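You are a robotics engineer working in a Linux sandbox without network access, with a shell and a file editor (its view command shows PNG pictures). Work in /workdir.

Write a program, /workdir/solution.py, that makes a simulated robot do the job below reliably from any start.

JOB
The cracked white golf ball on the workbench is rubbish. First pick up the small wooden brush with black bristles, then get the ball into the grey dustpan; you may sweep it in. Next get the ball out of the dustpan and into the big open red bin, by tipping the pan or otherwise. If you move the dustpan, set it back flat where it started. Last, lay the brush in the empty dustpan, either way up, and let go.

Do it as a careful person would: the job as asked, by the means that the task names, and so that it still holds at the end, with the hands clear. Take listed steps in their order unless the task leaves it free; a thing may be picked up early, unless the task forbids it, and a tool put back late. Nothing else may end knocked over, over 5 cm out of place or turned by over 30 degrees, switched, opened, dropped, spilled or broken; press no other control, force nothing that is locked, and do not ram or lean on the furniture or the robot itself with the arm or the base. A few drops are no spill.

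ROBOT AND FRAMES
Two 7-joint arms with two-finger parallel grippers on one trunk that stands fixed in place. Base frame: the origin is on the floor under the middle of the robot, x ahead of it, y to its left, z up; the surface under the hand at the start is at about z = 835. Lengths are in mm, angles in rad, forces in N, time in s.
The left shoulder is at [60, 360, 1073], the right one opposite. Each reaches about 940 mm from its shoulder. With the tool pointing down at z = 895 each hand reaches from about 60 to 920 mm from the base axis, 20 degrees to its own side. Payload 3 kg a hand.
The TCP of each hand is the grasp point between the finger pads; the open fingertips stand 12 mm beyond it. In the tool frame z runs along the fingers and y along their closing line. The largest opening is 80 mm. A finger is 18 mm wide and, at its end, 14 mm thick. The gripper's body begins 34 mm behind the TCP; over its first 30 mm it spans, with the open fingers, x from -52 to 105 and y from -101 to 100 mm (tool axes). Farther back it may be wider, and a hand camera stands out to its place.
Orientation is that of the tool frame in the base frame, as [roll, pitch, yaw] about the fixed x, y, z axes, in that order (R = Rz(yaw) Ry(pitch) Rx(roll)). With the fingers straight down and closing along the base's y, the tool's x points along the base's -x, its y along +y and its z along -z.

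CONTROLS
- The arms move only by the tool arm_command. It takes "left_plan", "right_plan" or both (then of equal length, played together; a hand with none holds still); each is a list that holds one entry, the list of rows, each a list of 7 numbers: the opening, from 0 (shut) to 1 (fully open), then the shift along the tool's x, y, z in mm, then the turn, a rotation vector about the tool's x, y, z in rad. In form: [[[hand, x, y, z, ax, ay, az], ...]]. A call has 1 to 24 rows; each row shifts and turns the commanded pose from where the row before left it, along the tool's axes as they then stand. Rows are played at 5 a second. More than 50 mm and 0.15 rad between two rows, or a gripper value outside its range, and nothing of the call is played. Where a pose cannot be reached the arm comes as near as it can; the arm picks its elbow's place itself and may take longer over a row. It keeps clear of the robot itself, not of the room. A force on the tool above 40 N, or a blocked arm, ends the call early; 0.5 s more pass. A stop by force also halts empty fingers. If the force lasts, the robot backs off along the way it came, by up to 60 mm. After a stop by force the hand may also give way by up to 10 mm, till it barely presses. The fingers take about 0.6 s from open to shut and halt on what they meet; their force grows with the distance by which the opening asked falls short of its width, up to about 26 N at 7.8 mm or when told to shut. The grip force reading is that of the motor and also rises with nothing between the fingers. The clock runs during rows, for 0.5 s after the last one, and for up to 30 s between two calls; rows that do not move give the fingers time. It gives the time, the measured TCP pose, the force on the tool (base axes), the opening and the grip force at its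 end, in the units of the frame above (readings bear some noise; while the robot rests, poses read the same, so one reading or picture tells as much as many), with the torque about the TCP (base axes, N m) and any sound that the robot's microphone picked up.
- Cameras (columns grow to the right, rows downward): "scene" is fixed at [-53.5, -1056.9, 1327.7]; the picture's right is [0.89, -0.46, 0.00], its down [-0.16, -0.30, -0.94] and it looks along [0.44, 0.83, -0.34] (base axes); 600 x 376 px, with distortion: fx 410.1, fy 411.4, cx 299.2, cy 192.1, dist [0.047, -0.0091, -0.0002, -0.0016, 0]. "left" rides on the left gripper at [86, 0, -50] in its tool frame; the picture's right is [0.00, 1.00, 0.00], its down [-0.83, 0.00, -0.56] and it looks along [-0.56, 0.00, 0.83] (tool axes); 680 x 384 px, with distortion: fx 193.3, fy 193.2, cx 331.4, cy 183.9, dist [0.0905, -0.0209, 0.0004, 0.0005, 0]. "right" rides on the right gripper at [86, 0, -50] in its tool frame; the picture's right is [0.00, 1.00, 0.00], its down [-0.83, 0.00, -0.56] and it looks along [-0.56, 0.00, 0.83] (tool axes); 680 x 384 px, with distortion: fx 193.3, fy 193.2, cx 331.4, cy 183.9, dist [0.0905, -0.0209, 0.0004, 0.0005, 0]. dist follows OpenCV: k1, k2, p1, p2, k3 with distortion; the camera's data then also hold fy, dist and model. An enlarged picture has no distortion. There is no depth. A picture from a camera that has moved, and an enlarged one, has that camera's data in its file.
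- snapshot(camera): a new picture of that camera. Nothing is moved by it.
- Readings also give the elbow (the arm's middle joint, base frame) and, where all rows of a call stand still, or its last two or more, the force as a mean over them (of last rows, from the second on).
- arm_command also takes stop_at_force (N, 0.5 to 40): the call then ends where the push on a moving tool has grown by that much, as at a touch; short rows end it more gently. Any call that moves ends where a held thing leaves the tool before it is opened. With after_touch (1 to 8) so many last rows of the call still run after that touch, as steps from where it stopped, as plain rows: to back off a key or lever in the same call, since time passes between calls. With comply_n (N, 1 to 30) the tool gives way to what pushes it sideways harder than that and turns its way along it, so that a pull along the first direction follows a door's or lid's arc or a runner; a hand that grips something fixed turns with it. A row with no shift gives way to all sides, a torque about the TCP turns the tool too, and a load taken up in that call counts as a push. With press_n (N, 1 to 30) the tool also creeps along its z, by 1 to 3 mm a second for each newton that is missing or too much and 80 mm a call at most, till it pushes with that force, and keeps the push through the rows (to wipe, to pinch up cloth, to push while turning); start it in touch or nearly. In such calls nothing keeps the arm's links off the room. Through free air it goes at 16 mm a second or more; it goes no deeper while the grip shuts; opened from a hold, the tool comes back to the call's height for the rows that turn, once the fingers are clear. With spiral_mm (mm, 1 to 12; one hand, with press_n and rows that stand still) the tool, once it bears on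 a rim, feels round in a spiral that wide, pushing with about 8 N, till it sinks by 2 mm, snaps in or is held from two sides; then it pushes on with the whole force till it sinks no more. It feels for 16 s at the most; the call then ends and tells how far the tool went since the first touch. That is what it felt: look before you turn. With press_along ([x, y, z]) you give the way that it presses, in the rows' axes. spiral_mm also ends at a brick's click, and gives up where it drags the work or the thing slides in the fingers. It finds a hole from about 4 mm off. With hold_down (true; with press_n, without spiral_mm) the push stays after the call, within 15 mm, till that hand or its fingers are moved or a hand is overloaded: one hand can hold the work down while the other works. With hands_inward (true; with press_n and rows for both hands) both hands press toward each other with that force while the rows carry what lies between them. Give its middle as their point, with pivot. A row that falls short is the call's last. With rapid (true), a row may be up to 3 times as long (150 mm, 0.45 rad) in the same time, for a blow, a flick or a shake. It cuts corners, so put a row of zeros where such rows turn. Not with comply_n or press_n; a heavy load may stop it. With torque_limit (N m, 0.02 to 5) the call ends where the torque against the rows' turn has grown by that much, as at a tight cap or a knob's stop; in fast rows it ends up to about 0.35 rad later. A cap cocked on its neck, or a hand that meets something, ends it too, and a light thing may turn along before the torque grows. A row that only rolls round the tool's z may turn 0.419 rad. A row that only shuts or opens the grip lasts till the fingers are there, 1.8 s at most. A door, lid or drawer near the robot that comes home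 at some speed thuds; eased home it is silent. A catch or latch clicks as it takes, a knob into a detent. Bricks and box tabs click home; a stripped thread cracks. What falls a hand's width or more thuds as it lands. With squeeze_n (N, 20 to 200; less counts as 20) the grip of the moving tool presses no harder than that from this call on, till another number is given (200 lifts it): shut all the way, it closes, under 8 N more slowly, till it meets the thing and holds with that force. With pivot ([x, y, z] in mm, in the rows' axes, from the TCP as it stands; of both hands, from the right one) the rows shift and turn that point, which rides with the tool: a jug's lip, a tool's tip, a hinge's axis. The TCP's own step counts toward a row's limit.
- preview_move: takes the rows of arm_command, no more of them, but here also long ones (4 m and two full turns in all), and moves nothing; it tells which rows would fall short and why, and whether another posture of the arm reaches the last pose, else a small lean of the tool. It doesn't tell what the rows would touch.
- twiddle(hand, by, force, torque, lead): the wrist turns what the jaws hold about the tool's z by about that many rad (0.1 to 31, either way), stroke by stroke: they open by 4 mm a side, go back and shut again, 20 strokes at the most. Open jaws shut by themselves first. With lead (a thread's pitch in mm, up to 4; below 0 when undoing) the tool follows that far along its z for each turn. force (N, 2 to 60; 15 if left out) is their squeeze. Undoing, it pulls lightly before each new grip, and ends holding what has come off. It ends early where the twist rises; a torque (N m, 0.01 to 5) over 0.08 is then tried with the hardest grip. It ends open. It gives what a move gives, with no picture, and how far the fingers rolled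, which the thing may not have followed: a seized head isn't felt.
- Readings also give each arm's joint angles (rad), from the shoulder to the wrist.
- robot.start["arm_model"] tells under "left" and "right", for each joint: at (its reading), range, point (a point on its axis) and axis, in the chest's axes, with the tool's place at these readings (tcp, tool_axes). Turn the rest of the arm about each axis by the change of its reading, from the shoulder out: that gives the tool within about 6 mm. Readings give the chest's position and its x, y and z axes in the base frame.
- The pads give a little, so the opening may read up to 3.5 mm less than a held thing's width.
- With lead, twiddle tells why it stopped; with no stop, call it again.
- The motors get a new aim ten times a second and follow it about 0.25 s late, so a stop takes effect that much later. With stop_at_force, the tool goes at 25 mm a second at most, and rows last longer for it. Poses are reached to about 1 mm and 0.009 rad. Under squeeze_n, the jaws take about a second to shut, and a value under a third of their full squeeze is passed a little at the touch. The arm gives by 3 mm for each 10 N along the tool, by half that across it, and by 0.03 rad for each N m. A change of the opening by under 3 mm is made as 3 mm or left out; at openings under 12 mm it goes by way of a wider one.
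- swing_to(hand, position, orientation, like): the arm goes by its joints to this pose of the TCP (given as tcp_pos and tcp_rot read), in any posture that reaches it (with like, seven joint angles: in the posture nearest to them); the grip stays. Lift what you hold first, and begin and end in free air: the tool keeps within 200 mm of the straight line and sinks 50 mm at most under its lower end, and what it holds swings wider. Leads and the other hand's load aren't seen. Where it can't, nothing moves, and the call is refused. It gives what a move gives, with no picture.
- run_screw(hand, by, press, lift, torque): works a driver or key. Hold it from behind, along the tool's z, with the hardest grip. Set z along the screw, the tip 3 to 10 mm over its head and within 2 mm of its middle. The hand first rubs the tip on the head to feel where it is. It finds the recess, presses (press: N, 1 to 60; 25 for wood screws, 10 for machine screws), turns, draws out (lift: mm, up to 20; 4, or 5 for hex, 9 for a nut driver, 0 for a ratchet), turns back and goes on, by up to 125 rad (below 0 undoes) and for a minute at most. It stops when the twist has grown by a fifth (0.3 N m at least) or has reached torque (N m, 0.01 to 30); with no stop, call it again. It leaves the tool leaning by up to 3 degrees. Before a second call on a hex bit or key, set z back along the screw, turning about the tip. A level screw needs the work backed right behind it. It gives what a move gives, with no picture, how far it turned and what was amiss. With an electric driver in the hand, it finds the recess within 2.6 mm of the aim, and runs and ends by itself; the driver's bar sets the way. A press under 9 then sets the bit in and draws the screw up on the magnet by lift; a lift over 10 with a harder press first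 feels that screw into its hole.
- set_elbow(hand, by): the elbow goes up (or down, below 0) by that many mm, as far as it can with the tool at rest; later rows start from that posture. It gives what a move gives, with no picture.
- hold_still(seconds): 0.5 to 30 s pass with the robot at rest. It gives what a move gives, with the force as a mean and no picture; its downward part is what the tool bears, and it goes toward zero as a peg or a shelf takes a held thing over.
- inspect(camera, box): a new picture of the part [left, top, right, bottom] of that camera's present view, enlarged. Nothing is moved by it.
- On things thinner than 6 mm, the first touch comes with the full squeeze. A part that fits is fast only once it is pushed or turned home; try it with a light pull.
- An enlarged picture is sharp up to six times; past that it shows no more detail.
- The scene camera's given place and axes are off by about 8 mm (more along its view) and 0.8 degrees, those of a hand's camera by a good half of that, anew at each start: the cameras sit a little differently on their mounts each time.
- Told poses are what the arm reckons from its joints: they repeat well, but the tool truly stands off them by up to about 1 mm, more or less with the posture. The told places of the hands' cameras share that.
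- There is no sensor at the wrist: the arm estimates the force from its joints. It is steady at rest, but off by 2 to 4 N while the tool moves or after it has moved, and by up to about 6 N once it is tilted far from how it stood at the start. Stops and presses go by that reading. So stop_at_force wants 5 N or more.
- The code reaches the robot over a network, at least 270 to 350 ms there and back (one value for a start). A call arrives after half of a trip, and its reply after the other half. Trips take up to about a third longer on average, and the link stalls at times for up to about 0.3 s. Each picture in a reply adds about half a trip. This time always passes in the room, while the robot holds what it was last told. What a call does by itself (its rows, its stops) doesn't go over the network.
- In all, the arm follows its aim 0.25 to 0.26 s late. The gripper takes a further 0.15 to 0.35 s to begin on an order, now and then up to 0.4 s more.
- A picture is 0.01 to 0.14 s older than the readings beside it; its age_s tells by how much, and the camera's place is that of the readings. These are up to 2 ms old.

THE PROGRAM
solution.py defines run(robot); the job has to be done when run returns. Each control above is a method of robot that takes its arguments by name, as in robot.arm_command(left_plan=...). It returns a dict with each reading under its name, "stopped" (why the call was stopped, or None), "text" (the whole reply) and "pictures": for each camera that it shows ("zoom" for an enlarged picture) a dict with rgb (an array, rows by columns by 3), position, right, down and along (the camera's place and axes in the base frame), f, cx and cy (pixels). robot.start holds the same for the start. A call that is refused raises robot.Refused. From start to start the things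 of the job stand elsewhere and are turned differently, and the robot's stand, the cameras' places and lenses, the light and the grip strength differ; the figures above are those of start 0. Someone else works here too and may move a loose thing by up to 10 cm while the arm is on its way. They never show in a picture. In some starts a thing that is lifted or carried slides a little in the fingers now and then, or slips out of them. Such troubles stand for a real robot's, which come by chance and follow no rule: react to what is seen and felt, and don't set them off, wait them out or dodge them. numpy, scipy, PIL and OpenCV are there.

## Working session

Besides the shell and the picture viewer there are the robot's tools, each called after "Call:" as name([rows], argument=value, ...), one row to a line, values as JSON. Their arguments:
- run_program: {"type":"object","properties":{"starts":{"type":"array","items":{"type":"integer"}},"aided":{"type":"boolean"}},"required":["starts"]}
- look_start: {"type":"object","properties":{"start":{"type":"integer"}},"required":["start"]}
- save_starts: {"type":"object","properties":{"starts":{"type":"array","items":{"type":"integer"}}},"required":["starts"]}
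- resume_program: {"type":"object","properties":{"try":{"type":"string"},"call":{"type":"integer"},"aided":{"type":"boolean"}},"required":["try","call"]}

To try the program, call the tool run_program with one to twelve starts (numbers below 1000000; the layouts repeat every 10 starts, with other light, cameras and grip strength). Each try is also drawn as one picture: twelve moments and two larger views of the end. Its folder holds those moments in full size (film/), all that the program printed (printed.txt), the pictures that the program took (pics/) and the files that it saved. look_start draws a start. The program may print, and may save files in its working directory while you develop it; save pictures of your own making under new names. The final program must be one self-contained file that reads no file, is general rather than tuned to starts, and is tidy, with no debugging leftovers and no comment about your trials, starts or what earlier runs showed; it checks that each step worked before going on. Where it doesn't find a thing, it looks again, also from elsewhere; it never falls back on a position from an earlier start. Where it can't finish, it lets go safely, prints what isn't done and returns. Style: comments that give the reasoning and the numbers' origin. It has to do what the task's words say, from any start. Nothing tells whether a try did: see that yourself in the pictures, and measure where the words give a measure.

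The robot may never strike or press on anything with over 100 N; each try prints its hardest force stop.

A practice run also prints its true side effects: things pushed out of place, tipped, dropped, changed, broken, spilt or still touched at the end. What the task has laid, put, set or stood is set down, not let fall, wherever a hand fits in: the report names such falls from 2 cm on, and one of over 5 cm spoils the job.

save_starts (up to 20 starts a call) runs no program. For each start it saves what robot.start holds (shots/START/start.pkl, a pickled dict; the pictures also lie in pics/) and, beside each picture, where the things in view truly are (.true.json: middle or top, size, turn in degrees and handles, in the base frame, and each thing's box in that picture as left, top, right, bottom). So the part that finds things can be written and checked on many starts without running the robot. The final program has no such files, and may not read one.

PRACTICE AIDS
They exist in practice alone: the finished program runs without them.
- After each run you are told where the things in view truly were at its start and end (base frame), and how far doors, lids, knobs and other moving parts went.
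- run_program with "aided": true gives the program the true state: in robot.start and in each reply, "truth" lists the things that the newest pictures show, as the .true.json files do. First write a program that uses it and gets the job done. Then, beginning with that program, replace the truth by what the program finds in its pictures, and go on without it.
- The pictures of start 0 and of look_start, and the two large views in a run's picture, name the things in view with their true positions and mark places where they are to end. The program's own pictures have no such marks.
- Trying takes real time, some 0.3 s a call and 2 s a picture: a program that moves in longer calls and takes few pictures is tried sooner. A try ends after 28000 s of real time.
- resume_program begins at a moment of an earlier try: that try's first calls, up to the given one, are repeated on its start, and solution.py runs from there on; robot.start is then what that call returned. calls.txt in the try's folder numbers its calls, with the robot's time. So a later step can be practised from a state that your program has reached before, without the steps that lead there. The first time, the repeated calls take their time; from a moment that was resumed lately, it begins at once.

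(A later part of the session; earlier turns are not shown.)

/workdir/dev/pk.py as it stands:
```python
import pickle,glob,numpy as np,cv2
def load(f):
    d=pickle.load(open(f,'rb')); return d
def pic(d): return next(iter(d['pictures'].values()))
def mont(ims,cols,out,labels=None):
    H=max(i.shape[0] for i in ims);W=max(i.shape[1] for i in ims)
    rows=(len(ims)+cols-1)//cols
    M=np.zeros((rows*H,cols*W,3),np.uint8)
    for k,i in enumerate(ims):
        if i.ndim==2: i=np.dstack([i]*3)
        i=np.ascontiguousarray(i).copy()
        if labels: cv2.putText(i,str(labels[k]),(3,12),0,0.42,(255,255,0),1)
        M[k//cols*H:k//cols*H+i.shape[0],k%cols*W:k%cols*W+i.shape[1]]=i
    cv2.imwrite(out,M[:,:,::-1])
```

Call:
run_program(starts=[50010,51121,52232,53343,54454,55565,56676,57787,58898,59909], aided=false)

```text
start 50010: the program ran to its end; ended at 389 s after 159 calls; force stops 0; side effects: none; picture: runs/034_start50010/film.png
truly, at the start (base frame, mm): shoe brush middle [365.0, -611.0, 854.0], turned -61.0 degrees; cracked golf ball middle [558.0, 28.0, 856.0], turned -101.0 degrees; dustpan top [500.0, -180.0, 840.0], turned 0.0 degrees; red bin middle [405.0, 377.0, 913.0], turned 2.0 degrees; tester lever middle [894.0, 80.0, 1089.0], turned to -0.0 degrees (shut 0.0, open 88.0); dustpan middle [462.0, -180.0, 867.0], turned 0.0 degrees; sponge middle [625.0, 120.0, 851.0]; ball sleeve middle [985.0, 90.0, 1440.0], turned 0.0 degrees; ball sleeve middle [985.0, 145.0, 1440.0], turned 0.0 degrees
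truly, at the end (base frame, mm): shoe brush middle [512.0, -182.0, 858.0], turned 91.0 degrees; cracked golf ball middle [431.0, 383.0, 862.0], turned -144.0 degrees; dustpan top [499.0, -180.0, 840.0], turned 0.0 degrees; red bin middle [405.0, 377.0, 913.0], turned 2.0 degrees; dustpan middle [461.0, -180.0, 867.0], turned 0.0 degrees; used golf ball middle [643.0, 354.0, 860.0], turned -90.0 degrees
truly, parts that move: tester lever turns from 0 (shut) to 88 (open) degrees: -0 at the start, -0 to -0 on the way, -0 at the end; ball washer lid turns from 0 (shut) to 105 (open) degrees: -0 at the start, -0 to -0 on the way, -0 at the end; ball washer crank turns from 0 (shut) to 360 (open) degrees: -0 at the start, -0 to -0 on the way, -0 at the end; bench scale tare button slides from 0 (shut) to 2 (open) mm: -0 at the start, -0 to -0 on the way, -0 at the end; top right drawer slides from 0 (shut) to 400 (open) mm: 0 at the start, 0 to 0 on the way, 0 at the end; dryer dial turns from 0 (shut) to 180 (open) degrees: 0 at the start, 0 to 0 on the way, 0 at the end
Trouble: the brush slipped out of the right hand
Trouble: the brush slipped out of the right hand
The job is done.

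start 51121: the program ran to its end; ended at 256 s after 128 calls; force stops 0; side effects: none; picture: runs/034_start51121/film.png
truly, at the start (base frame, mm): shoe brush middle [336.0, -625.0, 854.0], turned -33.0 degrees; cracked golf ball middle [349.0, 47.0, 856.0], turned -67.0 degrees; dustpan top [450.0, -230.0, 840.0], turned 0.0 degrees; red bin middle [410.0, 351.0, 913.0], turned 0.0 degrees; tester lever middle [844.0, 30.0, 1089.0], turned to -0.0 degrees (shut 0.0, open 88.0)
truly, at the end (base frame, mm): shoe brush middle [463.0, -231.0, 858.0], turned 90.0 degrees; cracked golf ball middle [437.0, 357.0, 862.0], turned 24.0 degrees; dustpan top [450.0, -230.0, 840.0], turned 0.0 degrees; red bin middle [410.0, 351.0, 913.0], turned 0.0 degrees; dustpan middle [412.0, -230.0, 867.0], turned 0.0 degrees; used golf ball middle [593.0, 304.0, 860.0], turned -90.0 degrees; used golf ball middle [640.0, 270.0, 860.0], turned -20.0 degrees; used-ball tray middle [615.0, 250.0, 849.0], turned -90.0 degrees; ball washer lid middle [705.0, 470.0, 923.0], turned to -0.0 degrees (shut 0.0, open 105.0)
truly, parts that move: tester lever turns from 0 (shut) to 88 (open) degrees: -0 at the start, -0 to -0 on the way, -0 at the end; ball washer lid turns from 0 (shut) to 105 (open) degrees: -0 at the start, -0 to -0 on the way, -0 at the end; ball washer crank turns from 0 (shut) to 360 (open) degrees: -0 at the start, -0 to -0 on the way, -0 at the end; bench scale tare button slides from 0 (shut) to 2 (open) mm: -0 at the start, -0 to -0 on the way, -0 at the end; top right drawer slides from 0 (shut) to 400 (open) mm: 0 at the start, 0 to 0 on the way, 0 at the end; top left drawer slides from 0 (shut) to 400 (open) mm: 0 at the start,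 0 to 0 on the way, 0 at the end
Trouble: the brush slipped out of the right hand
Trouble: the brush slipped out of the right hand
The job is done.

start 52232: the program ran to its end; ended at 258 s after 134 calls; force stops 0; side effects: none; picture: runs/034_start52232/film.png
truly, at the start (base frame, mm): shoe brush middle [481.0, -533.0, 854.0], turned -76.0 degrees; cracked golf ball middle [525.0, 70.0, 856.0], turned -47.0 degrees; dustpan top [500.0, -180.0, 840.0], turned 0.0 degrees; red bin middle [396.0, 373.0, 913.0], turned 0.0 degrees; dustpan middle [462.0, -180.0, 867.0], turned 0.0 degrees; tester lever middle [894.0, 80.0, 1089.0], turned to -0.0 degrees (shut 0.0, open 88.0); sponge middle [625.0, 120.0, 851.0]; rubber stamp middle [770.0, -235.0, 873.0], turned -85.0 degrees
truly, at the end (base frame, mm): shoe brush middle [512.0, -183.0, 858.0], turned -90.0 degrees; cracked golf ball middle [425.0, 378.0, 862.0], turned -63.0 degrees; dustpan top [500.0, -180.0, 840.0], turned 0.0 degrees; red bin middle [396.0, 373.0, 913.0], turned 0.0 degrees; dustpan middle [462.0, -180.0, 867.0], turned 0.0 degrees; used golf ball middle [643.0, 354.0, 860.0], turned -90.0 degrees
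truly, parts that move: tester lever turns from 0 (shut) to 88 (open) degrees: -0 at the start, -0 to -0 on the way, -0 at the end; ball washer lid turns from 0 (shut) to 105 (open) degrees: -0 at the start, -0 to -0 on the way, -0 at the end; ball washer crank turns from 0 (shut) to 360 (open) degrees: -0 at the start, -0 to -0 on the way, -0 at the end; bench scale tare button slides from 0 (shut) to 2 (open) mm: -0 at the start, -0 to -0 on the way, -0 at the end; top left drawer slides from 0 (shut) to 400 (open) mm: 0 at the start, 0 to 0 on the way, 0 at the end; second left drawer slides from 0 (shut) to 400 (open) mm: 0 at the start, 0 to 0 on the way, 0 at the end
Trouble: the brush slipped out of the right hand
Trouble: the brush slipped out of the right hand
Trouble: the brush slipped out of the right hand
The job is done.

start 53343: the program ran to its end; ended at 212 s after 97 calls; force stops 0; side effects: none; picture: runs/034_start53343/film.png
truly, at the start (base frame, mm): shoe brush middle [449.0, -582.0, 854.0], turned 34.0 degrees; cracked golf ball middle [608.0, 10.0, 856.0], turned 163.0 degrees; dustpan top [550.0, -180.0, 840.0], turned 0.0 degrees; red bin middle [499.0, 429.0, 913.0], turned 4.0 degrees; dustpan middle [512.0, -180.0, 867.0], turned 0.0 degrees; tester lever middle [944.0, 80.0, 1089.0], turned to -0.0 degrees (shut 0.0, open 88.0); rubber stamp middle [820.0, -235.0, 873.0], turned -85.0 degrees
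truly, at the end (base frame, mm): shoe brush middle [561.0, -180.0, 858.0], turned 90.0 degrees; cracked golf ball middle [524.0, 439.0, 862.0], turned -87.0 degrees; dustpan top [550.0, -180.0, 840.0], turned 0.0 degrees; red bin middle [499.0, 429.0, 913.0], turned 4.0 degrees; dustpan middle [512.0, -180.0, 867.0], turned 0.0 degrees
truly, parts that move: tester lever turns from 0 (shut) to 88 (open) degrees: -0 at the start, -0 to -0 on the way, -0 at the end; ball washer lid turns from 0 (shut) to 105 (open) degrees: -0 at the start, -0 to -0 on the way, -0 at the end; ball washer crank turns from 0 (shut) to 360 (open) degrees: -0 at the start, -0 to -0 on the way, -0 at the end; bench scale tare button slides from 0 (shut) to 2 (open) mm: -0 at the start, -0 to -0 on the way, -0 at the end; top right drawer slides from 0 (shut) to 400 (open) mm: 0 at the start, 0 to 0 on the way, 0 at the end; top left drawer slides from 0 (shut) to 400 (open) mm: 0 at the start, 0 to 0 on the way, 0 at the end; second left drawer slides from 0 (shut) to 400 (open) mm: 0 at the start, 0 to 0 on the way, 0 at the end
The job is done.

start 54454: the program ran to its end; ended at 210 s after 98 calls; force stops 0; side effects: none; picture: runs/034_start54454/film.png
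truly, at the start (base frame, mm): shoe brush middle [385.0, -400.0, 854.0], turned 167.0 degrees; cracked golf ball middle [388.0, 7.0, 856.0], turned 109.0 degrees; dustpan top [450.0, -180.0, 840.0], turned 0.0 degrees; red bin middle [352.0, 425.0, 913.0], turned 5.0 degrees; dustpan middle [412.0, -180.0, 867.0], turned 0.0 degrees; rubber stamp middle [720.0, -235.0, 873.0], turned -85.0 degrees
truly, at the end (base frame, mm): shoe brush middle [462.0, -180.0, 858.0], turned -90.0 degrees; cracked golf ball middle [378.0, 433.0, 862.0], turned -157.0 degrees; dustpan top [450.0, -180.0, 840.0], turned 0.0 degrees; red bin middle [352.0, 425.0, 913.0], turned 5.0 degrees; used golf ball middle [593.0, 354.0, 860.0], turned -90.0 degrees; dustpan middle [412.0, -180.0, 867.0], turned 0.0 degrees; used golf ball middle [640.0, 320.0, 860.0], turned -20.0 degrees; used-ball tray middle [615.0, 300.0, 849.0], turned -90.0 degrees
truly, parts that move: tester lever turns from 0 (shut) to 88 (open) degrees: -0 at the start, -0 to -0 on the way, -0 at the end; ball washer lid turns from 0 (shut) to 105 (open) degrees: -0 at the start, -0 to -0 on the way, -0 at the end; ball washer crank turns from 0 (shut) to 360 (open) degrees: -0 at the start, -0 to -0 on the way, -0 at the end; bench scale tare button slides from 0 (shut) to 2 (open) mm: -0 at the start, -0 to -0 on the way, -0 at the end; right bench door turns from 0 (shut) to 100 (open) degrees: 0 at the start, 0 to 0 on the way, 0 at the end; left bench door turns from 0 (shut) to 100 (open) degrees: 0 at the start, 0 to 0 on the way, 0 at the end; top left drawer slides from 0 (shut) to 400 (open) mm: 0 at the start, 0 to 0 on the way, 0 at the end; second left drawer slides from 0 (shut) to 400 (open) mm: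 0 at the start, 0 to 0 on the way, 0 at the end
The job is done.

start 55565: the program ran to its end; ended at 219 s after 101 calls; force stops 0; side effects: none; picture: runs/034_start55565/film.png
truly, at the start (base frame, mm): shoe brush middle [490.0, -387.0, 854.0], turned 150.0 degrees; cracked golf ball middle [426.0, 76.0, 856.0], turned -106.0 degrees; dustpan top [488.0, -135.0, 840.0], turned -176.0 degrees; red bin middle [510.0, 401.0, 913.0], turned 0.0 degrees; dustpan middle [526.0, -132.0, 867.0], turned -176.0 degrees
truly, at the end (base frame, mm): shoe brush middle [473.0, -134.0, 858.0], turned -85.0 degrees; cracked golf ball middle [538.0, 407.0, 862.0], turned -27.0 degrees; dustpan top [488.0, -135.0, 840.0], turned -176.0 degrees; red bin middle [510.0, 401.0, 913.0], turned 0.0 degrees; dustpan middle [526.0, -132.0, 867.0], turned -176.0 degrees
truly, parts that move: ball washer lid turns from 0 (shut) to 105 (open) degrees: -0 at the start, -0 to -0 on the way, -0 at the end; ball washer crank turns from 0 (shut) to 360 (open) degrees: -0 at the start, -0 to -0 on the way, -0 at the end; bench scale tare button slides from 0 (shut) to 2 (open) mm: -0 at the start, -0 to -0 on the way, -0 at the end; right bench door turns from 0 (shut) to 100 (open) degrees: 0 at the start, 0 to 0 on the way, 0 at the end; top right drawer slides from 0 (shut) to 400 (open) mm: 0 at the start, 0 to 0 on the way, 0 at the end; top left drawer slides from 0 (shut) to 400 (open) mm: 0 at the start, 0 to 0 on the way, 0 at the end; left bench door turns from 0 (shut) to 100 (open) degrees: 0 at the start, 0 to 0 on the way, 0 at the end; second left drawer slides from 0 (shut) to 400 (open) mm: 0 at the start, 0 to 0 on the way, 0 at the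 end
The job is done.

start 56676: the program ran to its end; ended at 232 s after 114 calls; force stops 0; side effects: none; picture: runs/034_start56676/film.png
truly, at the start (base frame, mm): shoe brush middle [459.0, -519.0, 854.0], turned -53.0 degrees; cracked golf ball middle [480.0, 117.0, 856.0], turned -127.0 degrees; dustpan top [524.0, -171.0, 840.0], turned -36.0 degrees; red bin middle [425.0, 384.0, 913.0], turned -4.0 degrees; sponge middle [625.0, 120.0, 851.0]; tester lever middle [894.0, 80.0, 1089.0], turned to -0.0 degrees (shut 0.0, open 88.0); used golf ball middle [643.0, 354.0, 860.0], turned -90.0 degrees; used golf ball middle [690.0, 320.0, 860.0], turned -20.0 degrees; used-ball tray middle [665.0, 300.0, 849.0], turned -90.0 degrees
truly, at the end (base frame, mm): shoe brush middle [533.0, -179.0, 858.0], turned 53.0 degrees; cracked golf ball middle [453.0, 389.0, 862.0], turned -137.0 degrees; dustpan top [524.0, -171.0, 840.0], turned -36.0 degrees; red bin middle [425.0, 384.0, 913.0], turned -4.0 degrees; dustpan middle [493.0, -149.0, 867.0], turned -36.0 degrees; used golf ball middle [643.0, 354.0, 860.0], turned -90.0 degrees
truly, parts that move: tester lever turns from 0 (shut) to 88 (open) degrees: -0 at the start, -0 to -0 on the way, -0 at the end; ball washer lid turns from 0 (shut) to 105 (open) degrees: -0 at the start, -0 to -0 on the way, -0 at the end; ball washer crank turns from 0 (shut) to 360 (open) degrees: -0 at the start, -0 to -0 on the way, -0 at the end; bench scale tare button slides from 0 (shut) to 2 (open) mm: -0 at the start, -0 to -0 on the way, -0 at the end; top left drawer slides from 0 (shut) to 400 (open) mm: 0 at the start, 0 to 0 on the way, 0 at the end; second left drawer slides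 from 0 (shut) to 400 (open) mm: 0 at the start, 0 to 0 on the way, 0 at the end
Trouble: the brush slipped out of the right hand
The job is done.

start 57787: the program ran to its end; ended at 211 s after 104 calls; force stops 0; side effects: none; picture: runs/034_start57787/film.png
truly, at the start (base frame, mm): shoe brush middle [474.0, -348.0, 854.0], turned 120.0 degrees; cracked golf ball middle [460.0, 160.0, 856.0], turned -150.0 degrees; dustpan top [500.0, -130.0, 840.0], turned 0.0 degrees; red bin middle [460.0, 451.0, 913.0], turned 0.0 degrees; used golf ball middle [643.0, 404.0, 860.0], turned -90.0 degrees; used golf ball middle [690.0, 370.0, 860.0], turned -20.0 degrees
truly, at the end (base frame, mm): shoe brush middle [511.0, -131.0, 858.0], turned 90.0 degrees; cracked golf ball middle [484.0, 456.0, 862.0], turned -75.0 degrees; dustpan top [500.0, -130.0, 840.0], turned 0.0 degrees; red bin middle [460.0, 451.0, 913.0], turned 0.0 degrees; dustpan middle [462.0, -130.0, 867.0], turned 0.0 degrees; used golf ball middle [643.0, 404.0, 860.0], turned -90.0 degrees
truly, parts that move: tester lever turns from 0 (shut) to 88 (open) degrees: -0 at the start, -0 to -0 on the way, -0 at the end; ball washer lid turns from 0 (shut) to 105 (open) degrees: -0 at the start, -0 to -0 on the way, -0 at the end; ball washer crank turns from 0 (shut) to 360 (open) degrees: -0 at the start, -0 to -0 on the way, -0 at the end; bench scale tare button slides from 0 (shut) to 2 (open) mm: -0 at the start, -0 to -0 on the way, -0 at the end; top right drawer slides from 0 (shut) to 400 (open) mm: 0 at the start, 0 to 0 on the way, 0 at the end; right bench door turns from 0 (shut) to 100 (open) degrees: 0 at the start, 0 to 0 on the way, 0 at the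 end; top left drawer slides from 0 (shut) to 400 (open) mm: 0 at the start, 0 to 0 on the way, 0 at the end; second left drawer slides from 0 (shut) to 400 (open) mm: 0 at the start, 0 to 0 on the way, 0 at the end
Trouble: lost sight of the brush
The job is done.

start 58898: the program ran to its end; ended at 248 s after 110 calls; force stops 0; side effects: none; picture: runs/034_start58898/film.png
truly, at the start (base frame, mm): shoe brush middle [472.0, -576.0, 854.0], turned 158.0 degrees; cracked golf ball middle [515.0, 34.0, 856.0], turned 109.0 degrees; dustpan top [550.0, -130.0, 840.0], turned 0.0 degrees; red bin middle [463.0, 496.0, 913.0], turned 13.0 degrees; dustpan middle [512.0, -130.0, 867.0], turned 0.0 degrees; sponge middle [675.0, 170.0, 851.0]; tester lever middle [944.0, 130.0, 1089.0], turned to -0.0 degrees (shut 0.0, open 88.0)
truly, at the end (base frame, mm): shoe brush middle [561.0, -130.0, 858.0], turned -90.0 degrees; cracked golf ball middle [489.0, 508.0, 862.0], turned -163.0 degrees; dustpan top [550.0, -130.0, 840.0], turned 0.0 degrees; red bin middle [463.0, 496.0, 913.0], turned 13.0 degrees; dustpan middle [512.0, -130.0, 867.0], turned 0.0 degrees
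truly, parts that move: tester lever turns from 0 (shut) to 88 (open) degrees: -0 at the start, -0 to -0 on the way, -0 at the end; ball washer lid turns from 0 (shut) to 105 (open) degrees: -0 at the start, -0 to -0 on the way, -0 at the end; bench scale tare button slides from 0 (shut) to 2 (open) mm: -0 at the start, -0 to -0 on the way, -0 at the end; top right drawer slides from 0 (shut) to 400 (open) mm: 0 at the start, 0 to 0 on the way, 0 at the end; dryer dial turns from 0 (shut) to 180 (open) degrees: 0 at the start, 0 to 0 on the way, 0 at the end; second right drawer slides from 0 (shut) to 400 (open) mm: 0 at the start, 0 to 0 on the way, 0 at the end; top left drawer slides from 0 (shut) to 400 (open) mm: 0 at the start, 0 to 0 on the way, 0 at the end; ball washer crank turns from 0 (shut) to 360 (open) degrees: -0 at the start, -0 to -0 on the way, -0 at the end
The job is done.

start 59909: the program ran to its end; ended at 211 s after 98 calls; force stops 0; side effects: none; picture: runs/034_start59909/film.png
truly, at the start (base frame, mm): shoe brush middle [443.0, -586.0, 854.0], turned 21.0 degrees; cracked golf ball middle [384.0, 106.0, 856.0], turned 72.0 degrees; dustpan top [497.0, -120.0, 840.0], turned 81.0 degrees; red bin middle [496.0, 426.0, 913.0], turned -11.0 degrees; tester lever middle [944.0, 130.0, 1089.0], turned to -0.0 degrees (shut 0.0, open 88.0); sponge middle [675.0, 170.0, 851.0]; dustpan middle [491.0, -157.0, 867.0], turned 81.0 degrees; used-ball tray middle [715.0, 350.0, 849.0], turned -90.0 degrees; used golf ball middle [740.0, 370.0, 860.0], turned -20.0 degrees; used golf ball middle [693.0, 404.0, 860.0], turned -90.0 degrees
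truly, at the end (base frame, mm): shoe brush middle [498.0, -107.0, 858.0], turned -9.0 degrees; cracked golf ball middle [523.0, 427.0, 862.0], turned 127.0 degrees; dustpan top [497.0, -120.0, 840.0], turned 81.0 degrees; red bin middle [496.0, 426.0, 913.0], turned -11.0 degrees; dustpan middle [491.0, -157.0, 867.0], turned 81.0 degrees
truly, parts that move: tester lever turns from 0 (shut) to 88 (open) degrees: -0 at the start, -0 to -0 on the way, -0 at the end; ball washer lid turns from 0 (shut) to 105 (open) degrees: -0 at the start, -0 to -0 on the way, -0 at the end; bench scale tare button slides from 0 (shut) to 2 (open) mm: -0 at the start, -0 to -0 on the way, -0 at the end; dryer dial turns from 0 (shut) to 180 (open) degrees: 0 at the start, 0 to 0 on the way, 0 at the end; top right drawer slides from 0 (shut) to 400 (open) mm: 0 at the start, 0 to 0 on the way, 0 at the end; second right drawer slides from 0 (shut) to 400 (open) mm: 0 at the start, 0 to 0 on the way, 0 at the end; left bench door turns from 0 (shut) to 100 (open) degrees: 0 at the start, 0 to 0 on the way, 0 at the end; ball washer crank turns from 0 (shut) to 360 (open) degrees: -0 at the start, -0 to -0 on the way, -0 at the end
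The job is done.
```

View /workdir/runs/034_start50010/film.png

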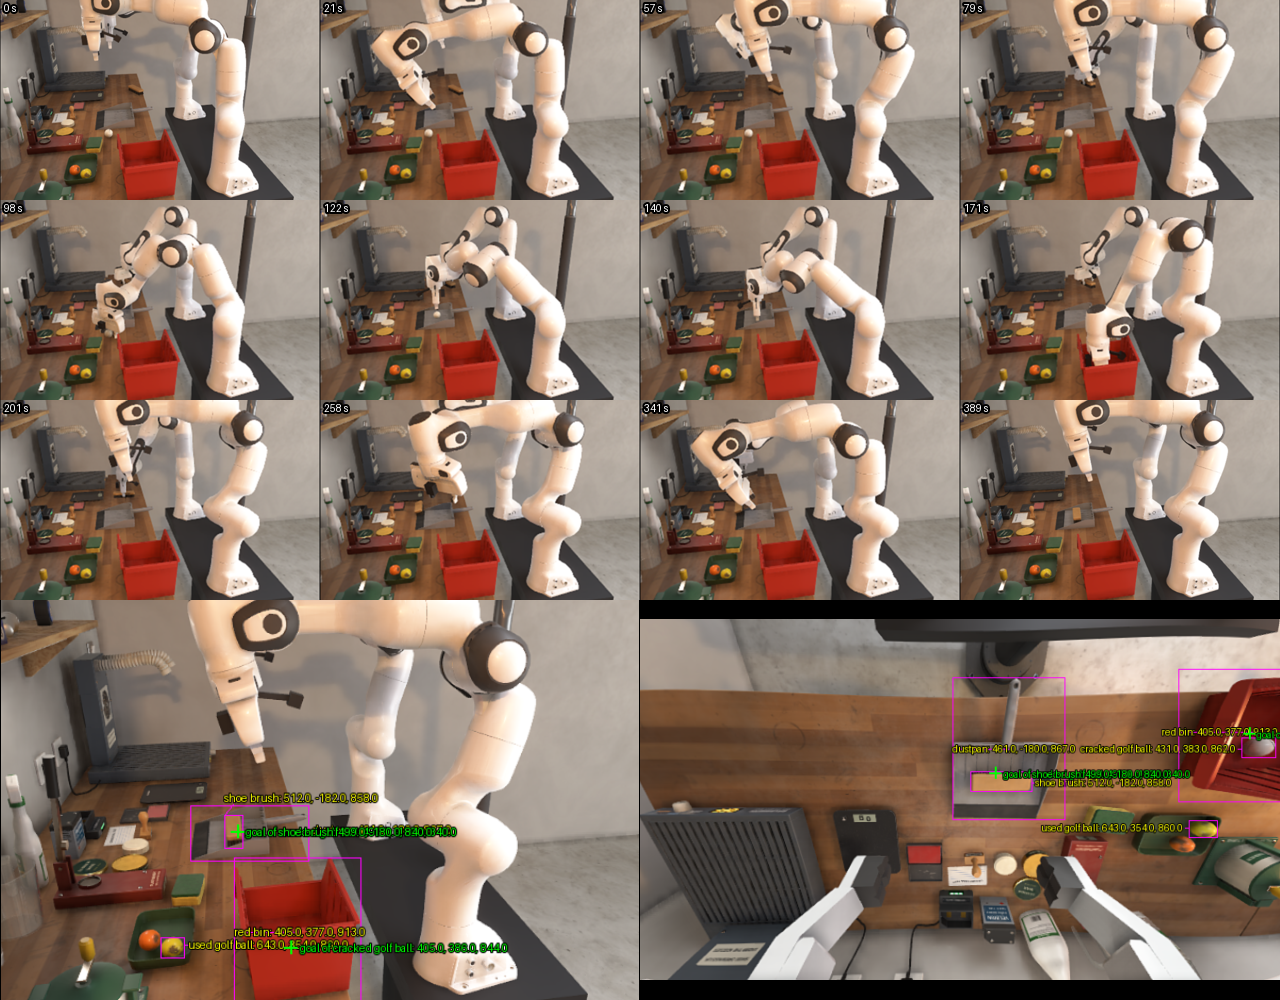

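```bash
cd /workdir && for s in 50010 51121 52232 56676 57787; do echo "== $s"; cat runs/034_start$s/printed.txt; ls runs/034_start$s; done; ls runs/034_start50010/film; sed -n 1,200p runs/034_start50010/calls.txt | cut -c1-160 | grep -n -i "left the\|stop" | head -20
```

```text
== 50010
Trouble: the brush slipped out of the right hand
Trouble: the brush slipped out of the right hand
The job is done.
calls.txt
film
film.png
pics
printed.txt
solution.py
== 51121
Trouble: the brush slipped out of the right hand
Trouble: the brush slipped out of the right hand
The job is done.
calls.txt
film
film.png
pics
printed.txt
solution.py
== 52232
Trouble: the brush slipped out of the right hand
Trouble: the brush slipped out of the right hand
Trouble: the brush slipped out of the right hand
The job is done.
calls.txt
film
film.png
pics
printed.txt
solution.py
== 56676
Trouble: the brush slipped out of the right hand
The job is done.
calls.txt
film
film.png
pics
printed.txt
solution.py
== 57787
Trouble: lost sight of the brush
The job is done.
calls.txt
film
film.png
pics
printed.txt
solution.py
00_0s.png
01_21s.png
02_57s.png
03_79s.png
04_98s.png
05_122s.png
06_140s.png
07_171s.png
08_201s.png
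09_258s.png
10_341s.png
11_389s.png
```

```bash
cd /workdir && sed -n 85,165p runs/034_start50010/calls.txt | cut -c1-200; ls runs/034_start50010/pics | grep png | tr '\n' ' '; ls dev
```

```text
85 184.4 s arm_command
86 185.5 s arm_command
87 187.1 s arm_command
88 187.4 s snapshot
89 189.0 s preview_move
90 190.9 s arm_command
91 191.2 s snapshot
92 192.4 s preview_move
93 193.7 s arm_command
94 194.0 s snapshot
95 199.5 s arm_command
96 201.4 s arm_command
97 203.0 s arm_command
98 203.4 s preview_move
99 207.5 s arm_command
100 207.9 s snapshot
101 211.7 s arm_command
102 212.7 s arm_command
103 214.1 s arm_command
104 214.4 s snapshot
105 219.0 s arm_command
106 219.3 s snapshot
107 223.3 s arm_command
108 223.6 s snapshot
109 242.6 s arm_command
110 246.8 s arm_command
111 247.8 s arm_command
112 248.2 s snapshot
113 251.0 s arm_command
114 251.4 s snapshot
115 254.1 s arm_command
116 254.4 s snapshot
117 257.8 s arm_command
118 258.1 s snapshot
119 261.1 s arm_command
120 261.4 s snapshot
121 262.7 s arm_command
122 263.1 s snapshot
123 265.9 s arm_command
124 266.2 s snapshot
125 268.7 s arm_command
126 269.1 s snapshot
127 272.5 s arm_command
128 272.8 s snapshot
129 276.0 s arm_command
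130 276.3 s snapshot
131 311.1 s arm_command
132 311.4 s snapshot
133 316.1 s arm_command
134 316.4 s snapshot
135 320.1 s arm_command
136 320.5 s snapshot
137 341.5 s preview_move
138 344.2 s arm_command
139 344.4 s snapshot
140 346.0 s preview_move
141 347.2 s arm_command
142 347.6 s snapshot
143 352.9 s arm_command
144 355.1 s arm_command
145 356.8 s arm_command
146 357.1 s preview_move
147 361.7 s arm_command
148 362.0 s snapshot
149 367.7 s arm_command
150 372.2 s arm_command
151 373.4 s arm_command
152 376.1 s arm_command
153 377.6 s arm_command
154 378.8 s arm_command
155 380.6 s arm_command
156 380.9 s snapshot
157 382.0 s snapshot
158 384.5 s arm_command
159 388.5 s arm_command
000_left.png 000_right.png 000_scene.png 004_left.png 007_left.png 009_left.png 012_left.png 014_left.png 017_right.png 019_right.png 022_right.png 024_right.png 027_right.png 031_right.png 035_right.png 038_right.png 048_left.png 052_left.png 055_left.png 064_left.png 072_left.png 073_left.png 076_left.png 080_left.png 083_left.png 094_left.png 101_left.png 102_left.png 109_right.png 113_right.png 116_right.png 123_left.png 128_right.png 130_right.png 132_right.png 137_left.png 139_left.png 141_left.png 144_left.png 146_left.png 148_right.png 150_right.png 152_right.png 155_right.png 157_right.png 160_right.png 162_right.png 164_right.png 168_right.png 171_right.png 178_left.png 186_right.png 188_right.png R.pkl
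S.pkl
base.py
cache_surveys.py
cal.pkl
data.py
drops.py
ev.py
finger.py
fix0_left.npy
fix0_right.npy
fx.pkl
lib.py
mont.py
ov.py
pk.py
regress.py
relook.py
replay2.py
replay_survey.py
roll.py
side.py
st2.py
stats.py
sub.py
svlib.py
t1.py
t2.py
t3.py
t4.py
t5.py
t6.py
t7.py
t_f.py
t_g.py
t_h.py
t_i.py
t_j.py
t_k.py
t_l.py
t_m.py
tail.py
tri.py
turnpan.py
vis.py
```

```bash
cd /workdir && cat dev/mont.py; cat dev/tail.py; cat dev/svlib.py; cat dev/regress.py; cat dev/ov.py; python - <<'E'
from PIL import Image
d='runs/034_start50010/pics/'
names=['128_right','130_right','132_right','160_right','162_right','164_right']
W,H=680,384
im=Image.new('RGB',(W*2,H*3))
for i,n in enumerate(names):
    im.paste(Image.open(d+n+'.png'),((i//3)*W,(i%3)*H))
im.save('/tmp/s50010.png')
E
```

```text
import sys,cv2,numpy as np
out,cols,scale=sys.argv[1],int(sys.argv[2]),float(sys.argv[3])
ims=[]
for f in sys.argv[4:]:
    im=cv2.imread(f); im=cv2.resize(im,None,fx=scale,fy=scale,interpolation=cv2.INTER_AREA)
    cv2.putText(im,'/'.join(f.split('/')[-3:]).replace('pics/','').replace('.png',''),(3,12),0,0.42,(0,255,255),1); ims.append(im)
H=max(i.shape[0] for i in ims);W=max(i.shape[1] for i in ims)
rows=(len(ims)+cols-1)//cols
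M=np.zeros((rows*H,cols*W,3),np.uint8)
for k,i in enumerate(ims): M[k//cols*H:k//cols*H+i.shape[0],k%cols*W:k%cols*W+i.shape[1]]=i
cv2.imwrite(out,M)


# ================= development harness (not part of the final file)
import pickle as _pk, time as _tm
np.set_printoptions(precision=1, suppress=True, linewidth=200)
_log = open("dev.log", "w")
_S = {"truth": {}, "n": 0, "t": 0, "job": None}
def _say(*a):
    print(f"[{_S['t']:6.1f}]", *a, file=_log, flush=True)
def _truth(r):
    for t in r.get("truth") or []:
        a = np.radians(t.get("yaw", 0))
        if t["name"] == "dustpan":
            c = np.array(t["top"][:2]) if "top" in t else np.array(t["centre"][:2]) + 38 * np.array([np.cos(a), np.sin(a)])
            _S["truth"]["dustpan"] = np.array([*c, 835, a, 0, 0])
        for k, n in (("ball", "cracked golf ball"), ("brush", "shoe brush"), ("bin", "red bin")):
            if t["name"] == n:
                _S["truth"][k] = np.array([*t["centre"][:2], 835 if k == "bin" else t["centre"][2], a, t.get("tilt", 0), 0])
class _Spy:
    def __init__(s, r): s.r = r; s.start = r.start; s.Refused = r.Refused
    def preview_move(s, **k):
        r = s.r.preview_move(**k)
        if "every row" not in r["text"]: _say("  preview", r["text"][:150])
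        return r
    def arm_command(s, **k):
        r = s.r.arm_command(**k); _S["t"] = r["time_s"]
        h = "left" if "left_plan" in k else "right"
        _say("  cmd", h, len(k[h + "_plan"][0]), k.get("stop_at_force", ""), np.array(r[h + "_tcp_pos"]), "op", r["left_opening"], r["right_opening"], "F", np.array(r[h + "_ft_force"]), (r["stopped"] or "")[:70])
        return r
    def snapshot(s, camera):
        r = s.r.snapshot(camera=camera); _truth(r); _S["pic"] = r["pictures"][camera]; return r
_picture = Job.picture
def _pic(self, hand, margin=5):
    v = _picture(self, hand, margin); v.n = _S["n"]; _S["n"] += 1
    if SAVE: _pk.dump(dict(pic=_S["pic"], hand=hand, usable=v.usable, pose=self.arms.pose(hand), T=dict(_S["truth"]), mount=self.mount.get(hand), wood=self.wood.get(hand), at={k.name: p for k, p in self.at.items()}, load=bool(self.arms.load[hand])), open(f"v{v.n:03d}.pkl", "wb"))
    return v
Job.picture = _pic
def _rep(kind, shape, views, p, q, t0):
    T = _S["truth"].get(shape.name); e = ""
    if p is not None and T is not None:
        e = f"err {(p - T)[:3]} {np.degrees(wrap(p[3] - T[3], np.pi)) * (shape is not BALL):.1f} tilt {T[4]}"
    _say(kind, shape.name, f"v{views[0].n}-{views[-1].n}", None if p is None else np.r_[p[:3], np.degrees(p[3:])], f"q={q:.2f}", e, f"{_tm.process_time() - t0:.1f}s")
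_find, _refine = find, refine
def find(shape, views, *a, **k):
    t0 = _tm.process_time(); _S["in"] = True; p, q = _find(shape, views, *a, **k); _S["in"] = False; _rep("FIND", shape, views, p, q, t0); return p, q
def refine(shape, views, *a):
    t0 = _tm.process_time(); p, q = _refine(shape, views, *a)
    if not _S.get("in"): _rep("REFINE", shape, views, p, q, t0)
    return p, q
_choose = Job.choose
def _ch(self, shape, options):
    obstacles = self.obstacles(shape, 30); p, o = _choose(self, shape, options); _say("CHOOSE", shape.name, np.r_[p[:3], np.degrees(p[3:])], o, "room %.1f" % clearance(obstacles, p, hand_boxes(o))); return p, o
Job.choose = _ch
_map = Job.map_bench
def _mp(self, views):
    _map(self, views); _pk.dump((self.clutter, self.free_cells, self.free_radius, {k.name: p for k, p in self.at.items()}, self.mount, self.wood), open("map.pkl", "wb")); _say("MOUNT", {h: m[:3] for h, m in self.mount.items()})
Job.map_bench = _mp
_print = print
def print(*a, **k):
    if "file" not in k: _print(f"[{_S['t']:6.1f}] PRINT", *a, file=_log, flush=True)
    _print(*a, **k)
_run = run
SAVE = True
def run(robot):
    _run(_Spy(robot))
import sys, pickle, glob
exec(open("dev/replay_survey.py").read().split("for run in")[0])
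TRUE = {0:((365,-611),(558,28),(500,-180),(405,377)),1:((336,-625),(349,47),(450,-230),(410,351)),2:((481,-533),(525,70),(500,-180),(396,373)),
3:((449,-582),(608,10),(550,-180),(498,430)),4:((385,-400),(388,7),(450,-180),(352,425)),5:((490,-387),(426,76),(488,-135),(510,401)),
6:((459,-519),(480,117),(524,-171),(425,384)),7:((474,-348),(460,160),(500,-130),(460,451)),8:((472,-576),(515,34),(550,-130),(463,496)),9:((443,-586),(384,106),(497,-120),(496,426))}
def survey(name):
    fs, mounts = pickle.load(open(f"/tmp/sv/{name}.pkl", "rb")); views = []
    for hand in ("left", "right"):
        new = [view(load(f), 25) for f in fs if hand in f]
        for v in new: v.correct(mounts[hand])
        w = new[0].wood_tones()
        for v in new: v.classify(w)
        views += new
    return views, dict(zip((S.BRUSH, S.BALL, S.PAN, S.BIN), map(np.array, TRUE[int(name[-1])])))
class R: start = {}
NAMES = sorted(f.split("/")[-1][:-4] for f in glob.glob("/tmp/sv/*.pkl"))
# usage: regress.py vision_file out.pkl ; refits every logged true fit from its logged pose
import sys,re,pickle,glob,os
os.environ['OMP_NUM_THREADS']='1'
exec(open('dev/lib.py').read().replace("open(f'/workdir/src/{_f}.py')","open(sys.argv[1] if _f=='10_vision' else f'/workdir/src/{_f}.py')"))
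cv2.setNumThreads(1)
def one(run):
    run=os.path.basename(run); res={}; cache={}
    for line in open(f'runs/{run}/dev.log'):
        m=re.search(r'(FIND|REFINE) (\w+) v(\d+)-(\d+) \[(.*?)\] q=(\S+) err \[(.*?)\] (\S+) tilt (\S+)',line)
        if not m: continue
        name,a,b=m[2],int(m[3]),int(m[4]); p=np.array(m[5].split(),float); p[3:]=np.radians(p[3:]); e=np.array(m[7].split(),float); tilt=float(m[9])
        if b>60 or np.abs(e[:2]).max()>8: continue
        vs=[cache.setdefault(n,None) or cache.__setitem__(n,lv(run,n)) or cache[n] for n in range(a,b+1)]
        T=vs[-1].d['T'][name]; kind=''
        if name=='brush':
            if tilt>80 and tilt<90 and abs(abs(p[5])-1.5)<0.3: p[2]=T[2]; p[4]=0; p[5]=np.sign(p[5])*1.48; kind='side'
            elif tilt>1: continue
        at=vs[-1].d['at']
        if name in('ball','brush') and 'dustpan' in at:
            for ves in (PAN,BIN):
                l=to_local(at[ves.name],T[:3])[:2]
                if ((l>FLOORS[ves][1])&(l<FLOORS[ves][2])).all(): kind+=' in '+ves.name
        z=vs[0].d['pose'][2]
        kind+=' survey' if len(vs)>5 else ' multi' if len(vs)>1 else ' loaded' if vs[0].d['load'] else ' near' if z<960 else ' hover'
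        q=refine(SH[name],vs,p,SLIDE); res[(run,name,a,b,kind)]=(q[1],np.linalg.norm((q[0]-T)[:2]))
    return res
if __name__=='__main__':
    from multiprocessing import Pool
    runs=[r for r in sorted(glob.glob('runs/0[01]*')) if os.path.exists(r+'/map.pkl') and os.path.basename(r)>='008' and r!='runs/012_start35']
    res={}
    for r in Pool(os.cpu_count()).map(one,runs): res.update(r)
    pickle.dump(res,open(sys.argv[2],'wb'))
    for k in sorted({(k[1],k[4]) for k in res}):
        a=np.array([v for kk,v in res.items() if (kk[1],kk[4])==k]); print(f"{k[0]+k[1]:32s} n={len(a):3d} q min {a[:,0].min():.2f} p10 {np.percentile(a[:,0],10):.2f} med {np.median(a[:,0]):.2f}  err med {np.median(a[:,1]):.1f} max {a[:,1].max():.1f}")
from t2 import *
def overlay(e,v,items,scale=2,crop=None,img=None):
    im=np.asarray(e['pic']['rgb']) if img is None else img
    if im.ndim==2: im=np.dstack([(np.clip(im,0,1)*255).astype(np.uint8)]*3)
    im=im.copy(); im[v.usable==0]//=2
    im=cv2.resize(im,None,fx=scale,fy=scale,interpolation=cv2.INTER_CUBIC)
    for sh,p,c in items:
        _,l,n=sh.outline(to_local(p,v.eye)[None])
        for u in v.project(to_base(p,l)):
            cv2.circle(im,tuple(((u+0.5)*scale-0.5).round().astype(int).tolist()),1,c,-1)
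    if crop is not None:
        c,(w,h)=crop; u=(v.project([c])[0]*scale).astype(int)
        x0=int(np.clip(u[0]-w//2,0,im.shape[1]-w)); y0=int(np.clip(u[1]-h//2,0,im.shape[0]-h))
        im=im[y0:y0+h,x0:x0+w]
    return im
def pick(E,tag,n=0): return [e for e in E if e['tag']==tag][n]
def prep2(s,e):
    held={'ballheldpan':41,'binheld':41,'binin':41,'brushpan':46,'binfree':60,'brushheld':46}.get(e['tag'],80)
    m,z,w=C[s]; v=mkview(e,m[e['hand']],held); p,Q=e['pose'][e['hand']]
    if held==41: v.hide(BALL.corners*1.15+p)
    v.classify(w[e['hand']]); return v
```

View /tmp/s50010.png

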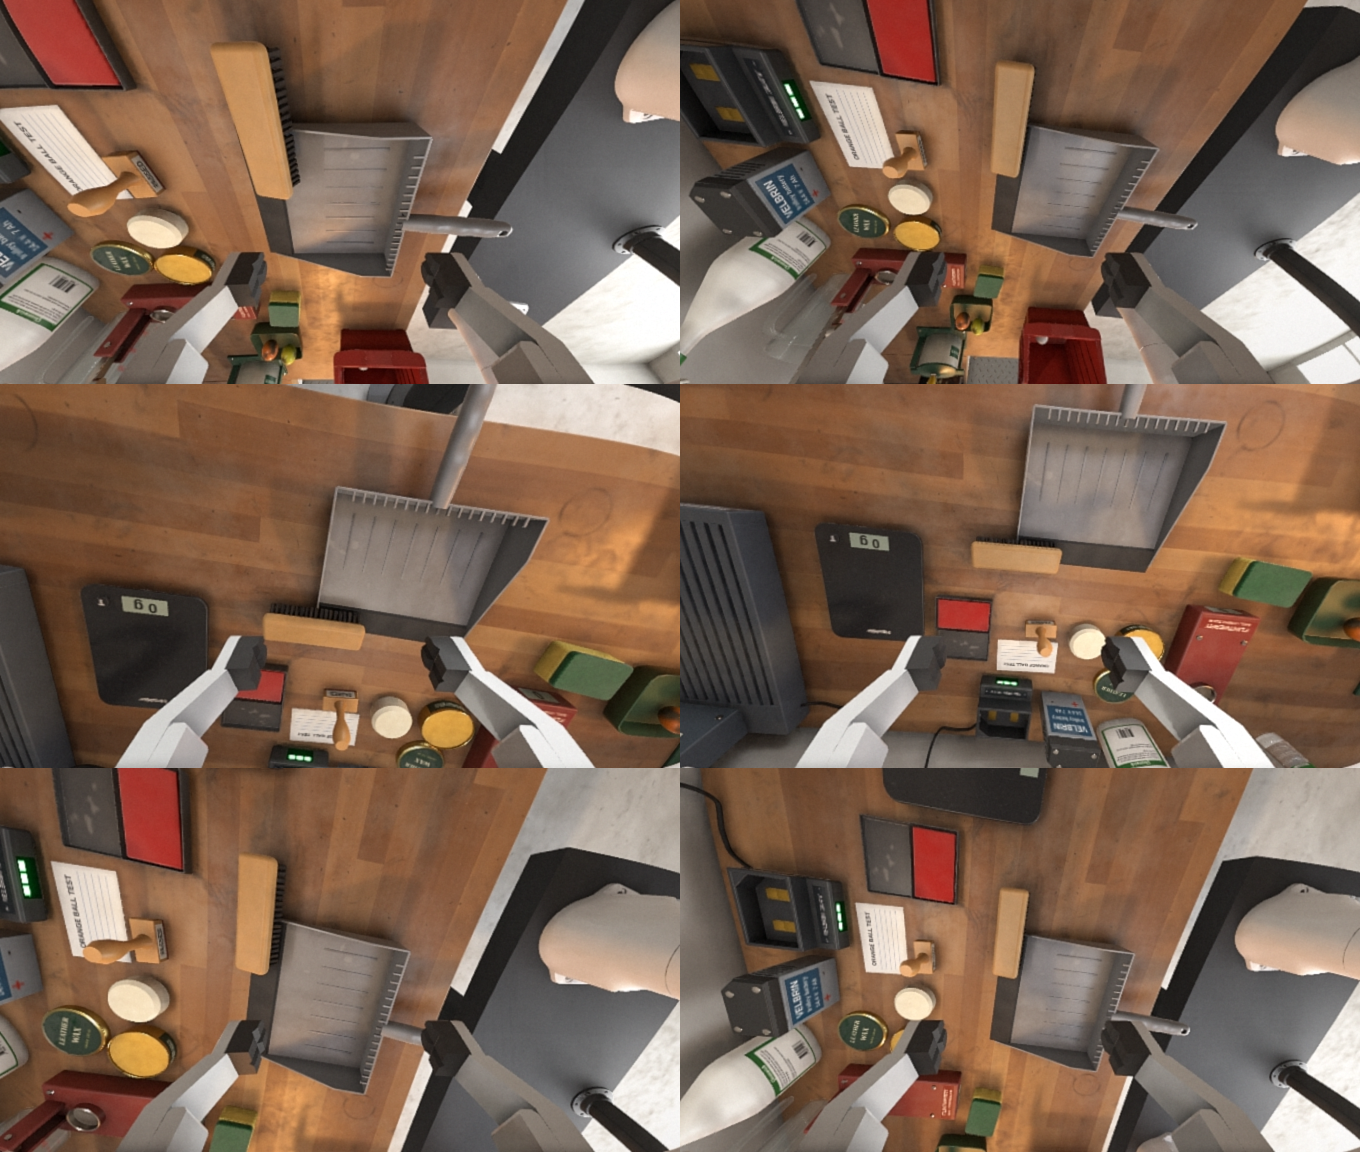

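```bash
cd /workdir && cat dev/replay_survey.py; echo ------; cat dev/replay2.py; echo -----; cat dev/lib.py; cat runs/034_start50010/pics/128_right.json; nproc
```

```text
import sys, json, glob, numpy as np, time
from PIL import Image
sys.path.insert(0, "/workdir")
import importlib.util
spec = importlib.util.spec_from_file_location("S", sys.argv[1]); S = importlib.util.module_from_spec(spec); spec.loader.exec_module(S)
np.set_printoptions(precision=1, suppress=True)
def load(f):
    j = json.load(open(f[:-4] + ".json")); j["rgb"] = np.array(Image.open(f).convert("RGB")); return j
def hand_pose(p):
    C = np.column_stack([p["right"], p["down"], p["along"]])
    Ct = np.column_stack([[0, 1, 0], [-0.83, 0, -0.56], [-0.56, 0, 0.83]]); Ct = Ct / np.linalg.norm(Ct, axis=0)
    R = S.Rotation.from_matrix(C @ Ct.T).as_matrix()
    return S.pose_of(np.array(p["position"]) - R @ [86, 0, -50], R @ S.FLIP)
def view(p, margin):
    v = S.View(p); pose = hand_pose(p); half = 40
    for side in (-1, 1):
        v.hide(S.to_base(pose, S.grid([-10, 10], [side * half, side * (half + 18)], [-12, 34])), margin)
    v.usable[int(v.project(S.to_base(pose, [[-33, 0, 34]]))[0, 1]) - 12:] = 0
    return v
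for run in sys.argv[2:]:
    fs = [f for f in sorted(glob.glob(run + "/pics/*.png")) if "/000_" not in f][:10]
    views = []; out = [run.split("/")[-1]]
    for hand in ("left", "right"):
        new = [view(load(f), 25) for f in fs if hand in f]
        n = [len(S.track_marks(new, 16)[0])]
        m = S.calibrate(new)
        out.append(f"{hand} marks {n[0]} " + ("FAILED" if m is None else f"{len(S.track_marks(new, 6)[0])}"))
        if m is not None:
            w = new[0].wood_tones()
            for v in new: v.classify(w)
            views += new
    class R: start = {}
    job = S.Job(R)
    for shape in (S.BIN, S.PAN, S.BRUSH, S.BALL):
        p, q = S.find(shape, views, job.places(shape), S.FLAT[shape], S.SLIDE)
        job.at[shape] = p
        out.append(f"{shape.name} {q:.2f} {p[:2]}")
    print(" | ".join(out), flush=True)
------
import sys, json, glob, numpy as np, time, pickle
exec(open("dev/replay_survey.py").read().split("for run in")[0])
def nudged(shape, views, p, q, freedom):
    best = (p, q)
    for d in ([1,0,0],[-1,0,0],[0,1,0],[0,-1,0]):
        f = S.refine(shape, views, S.shifted(p, np.array(d) * shape.step), freedom)
        if f[1] > best[1]: best = f
    return best
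for run in sys.argv[2:]:
    fs = [f for f in sorted(glob.glob(run + "/pics/*.png")) if "/000_" not in f][:10]
    views = []; out = [run.split("/")[-1]]
    for hand in ("left", "right"):
        new = [view(load(f), 25) for f in fs if hand in f]
        m = S.calibrate(new)
        if m is None: out.append(hand + " FAILED"); continue
        w = new[0].wood_tones()
        for v in new: v.classify(w)
        views += new
    class R: start = {}
    job = S.Job(R)
    for shape in (S.BIN, S.PAN, S.BRUSH, S.BALL):
        p, q = S.find(shape, views, job.places(shape), S.FLAT[shape], S.SLIDE)
        p2, q2 = nudged(shape, views, p, q, S.SLIDE)
        job.at[shape] = p2
        out.append(f"{shape.name} {q:.2f}>{q2:.2f} d{np.linalg.norm((p2-p)[:2]):.0f}")
    print(" | ".join(out), flush=True)
-----
import sys,pickle,glob,os,time
sys.path.insert(0,'/workdir/dev')
from pk import mont
for _f in ('10_vision','20_motion','30_job'): exec(open(f'/workdir/src/{_f}.py').read())
np.set_printoptions(precision=1,suppress=True,linewidth=200)
SH={s.name:s for s in (BALL,BRUSH,PAN,BIN)}
def lv(run,n):
    d=pickle.load(open(f'/workdir/runs/{run}/v{n:03d}.pkl','rb')); v=View(d['pic']); v.usable=d['usable'].copy()
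    m=pickle.load(open(f'/workdir/runs/{run}/map.pkl','rb')); v.correct(m[4][d['hand']]); v.classify(m[5][d['hand']], 'dustpan' in d['at'] and v.covered_by(to_base(d['at']['dustpan'],PAN.points))); v.d=d; return v
def ov(v,items=(),img=None,scale=1):
    im=np.asarray(v.d['pic']['rgb']) if img is None else img
    if im.ndim==2: im=np.dstack([(np.clip(im,0,1)*255).astype(np.uint8)]*3)
    im=im.copy(); im[v.usable==0]//=2
    if scale!=1: im=cv2.resize(im,None,fx=scale,fy=scale,interpolation=cv2.INTER_CUBIC)
    for sh,p,c in items:
        _,l,n=sh.outline(to_local(p,v.eye)[None])
        for u in v.project(to_base(p,l)): cv2.circle(im,tuple(((u+0.5)*scale-0.5).round().astype(int).tolist()),1,c,-1)
    return im
def mapimg(run):
    cl,fc,fr,at,_,_=pickle.load(open(f'/workdir/runs/{run}/map.pkl','rb'))
    im=np.zeros((85,190,3),np.uint8); ij=lambda p:(np.clip(((1000-p[:,0])/10).astype(int)-1,0,84),np.clip(((950-p[:,1])/10).astype(int)-1,0,189))
    i,j=ij(fc); im[i,j]=np.c_[60+fr,40+fr*0.6,0*fr].clip(0,255)
    cl=cl[np.argsort(cl[:,2])]; i,j=ij(cl); h=cl[:,2]-835; im[i,j]=np.where((h<25)[:,None],[0,0,255],np.where((h<55)[:,None],[0,255,0],np.where((h<100)[:,None],[255,255,0],[255,0,0])))
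    for k,p in at.items(): i,j=ij(to_base(p,RIMS[SH[k]])); im[i,j]=255
    return cv2.resize(im,None,fx=3.5,fy=3.5,interpolation=cv2.INTER_NEAREST)
def remap(run):
    m=pickle.load(open(f'/workdir/runs/{run}/map.pkl','rb')); j=Job.__new__(Job); j.at={SH[k]:p for k,p in m[3].items()}
    j.map_bench([lv(run,n) for n in range(10)]); pickle.dump((j.clutter,j.free_cells,j.free_radius,*m[3:]),open(f'/workdir/runs/{run}/map.pkl','wb'))
{"position": [509.3, -371.2, 1071.9], "right": [-1.0, 0.0051, -0.0031], "down": [0.0024, 0.826, 0.5637], "along": [0.0054, 0.5637, -0.826], "f": 193.3, "cx": 331.4, "cy": 183.9, "fy": 193.2, "dist": [0.0905, -0.0209, 0.0004, 0.0005, 0], "model": "radial", "age_s": 0.038}2
```

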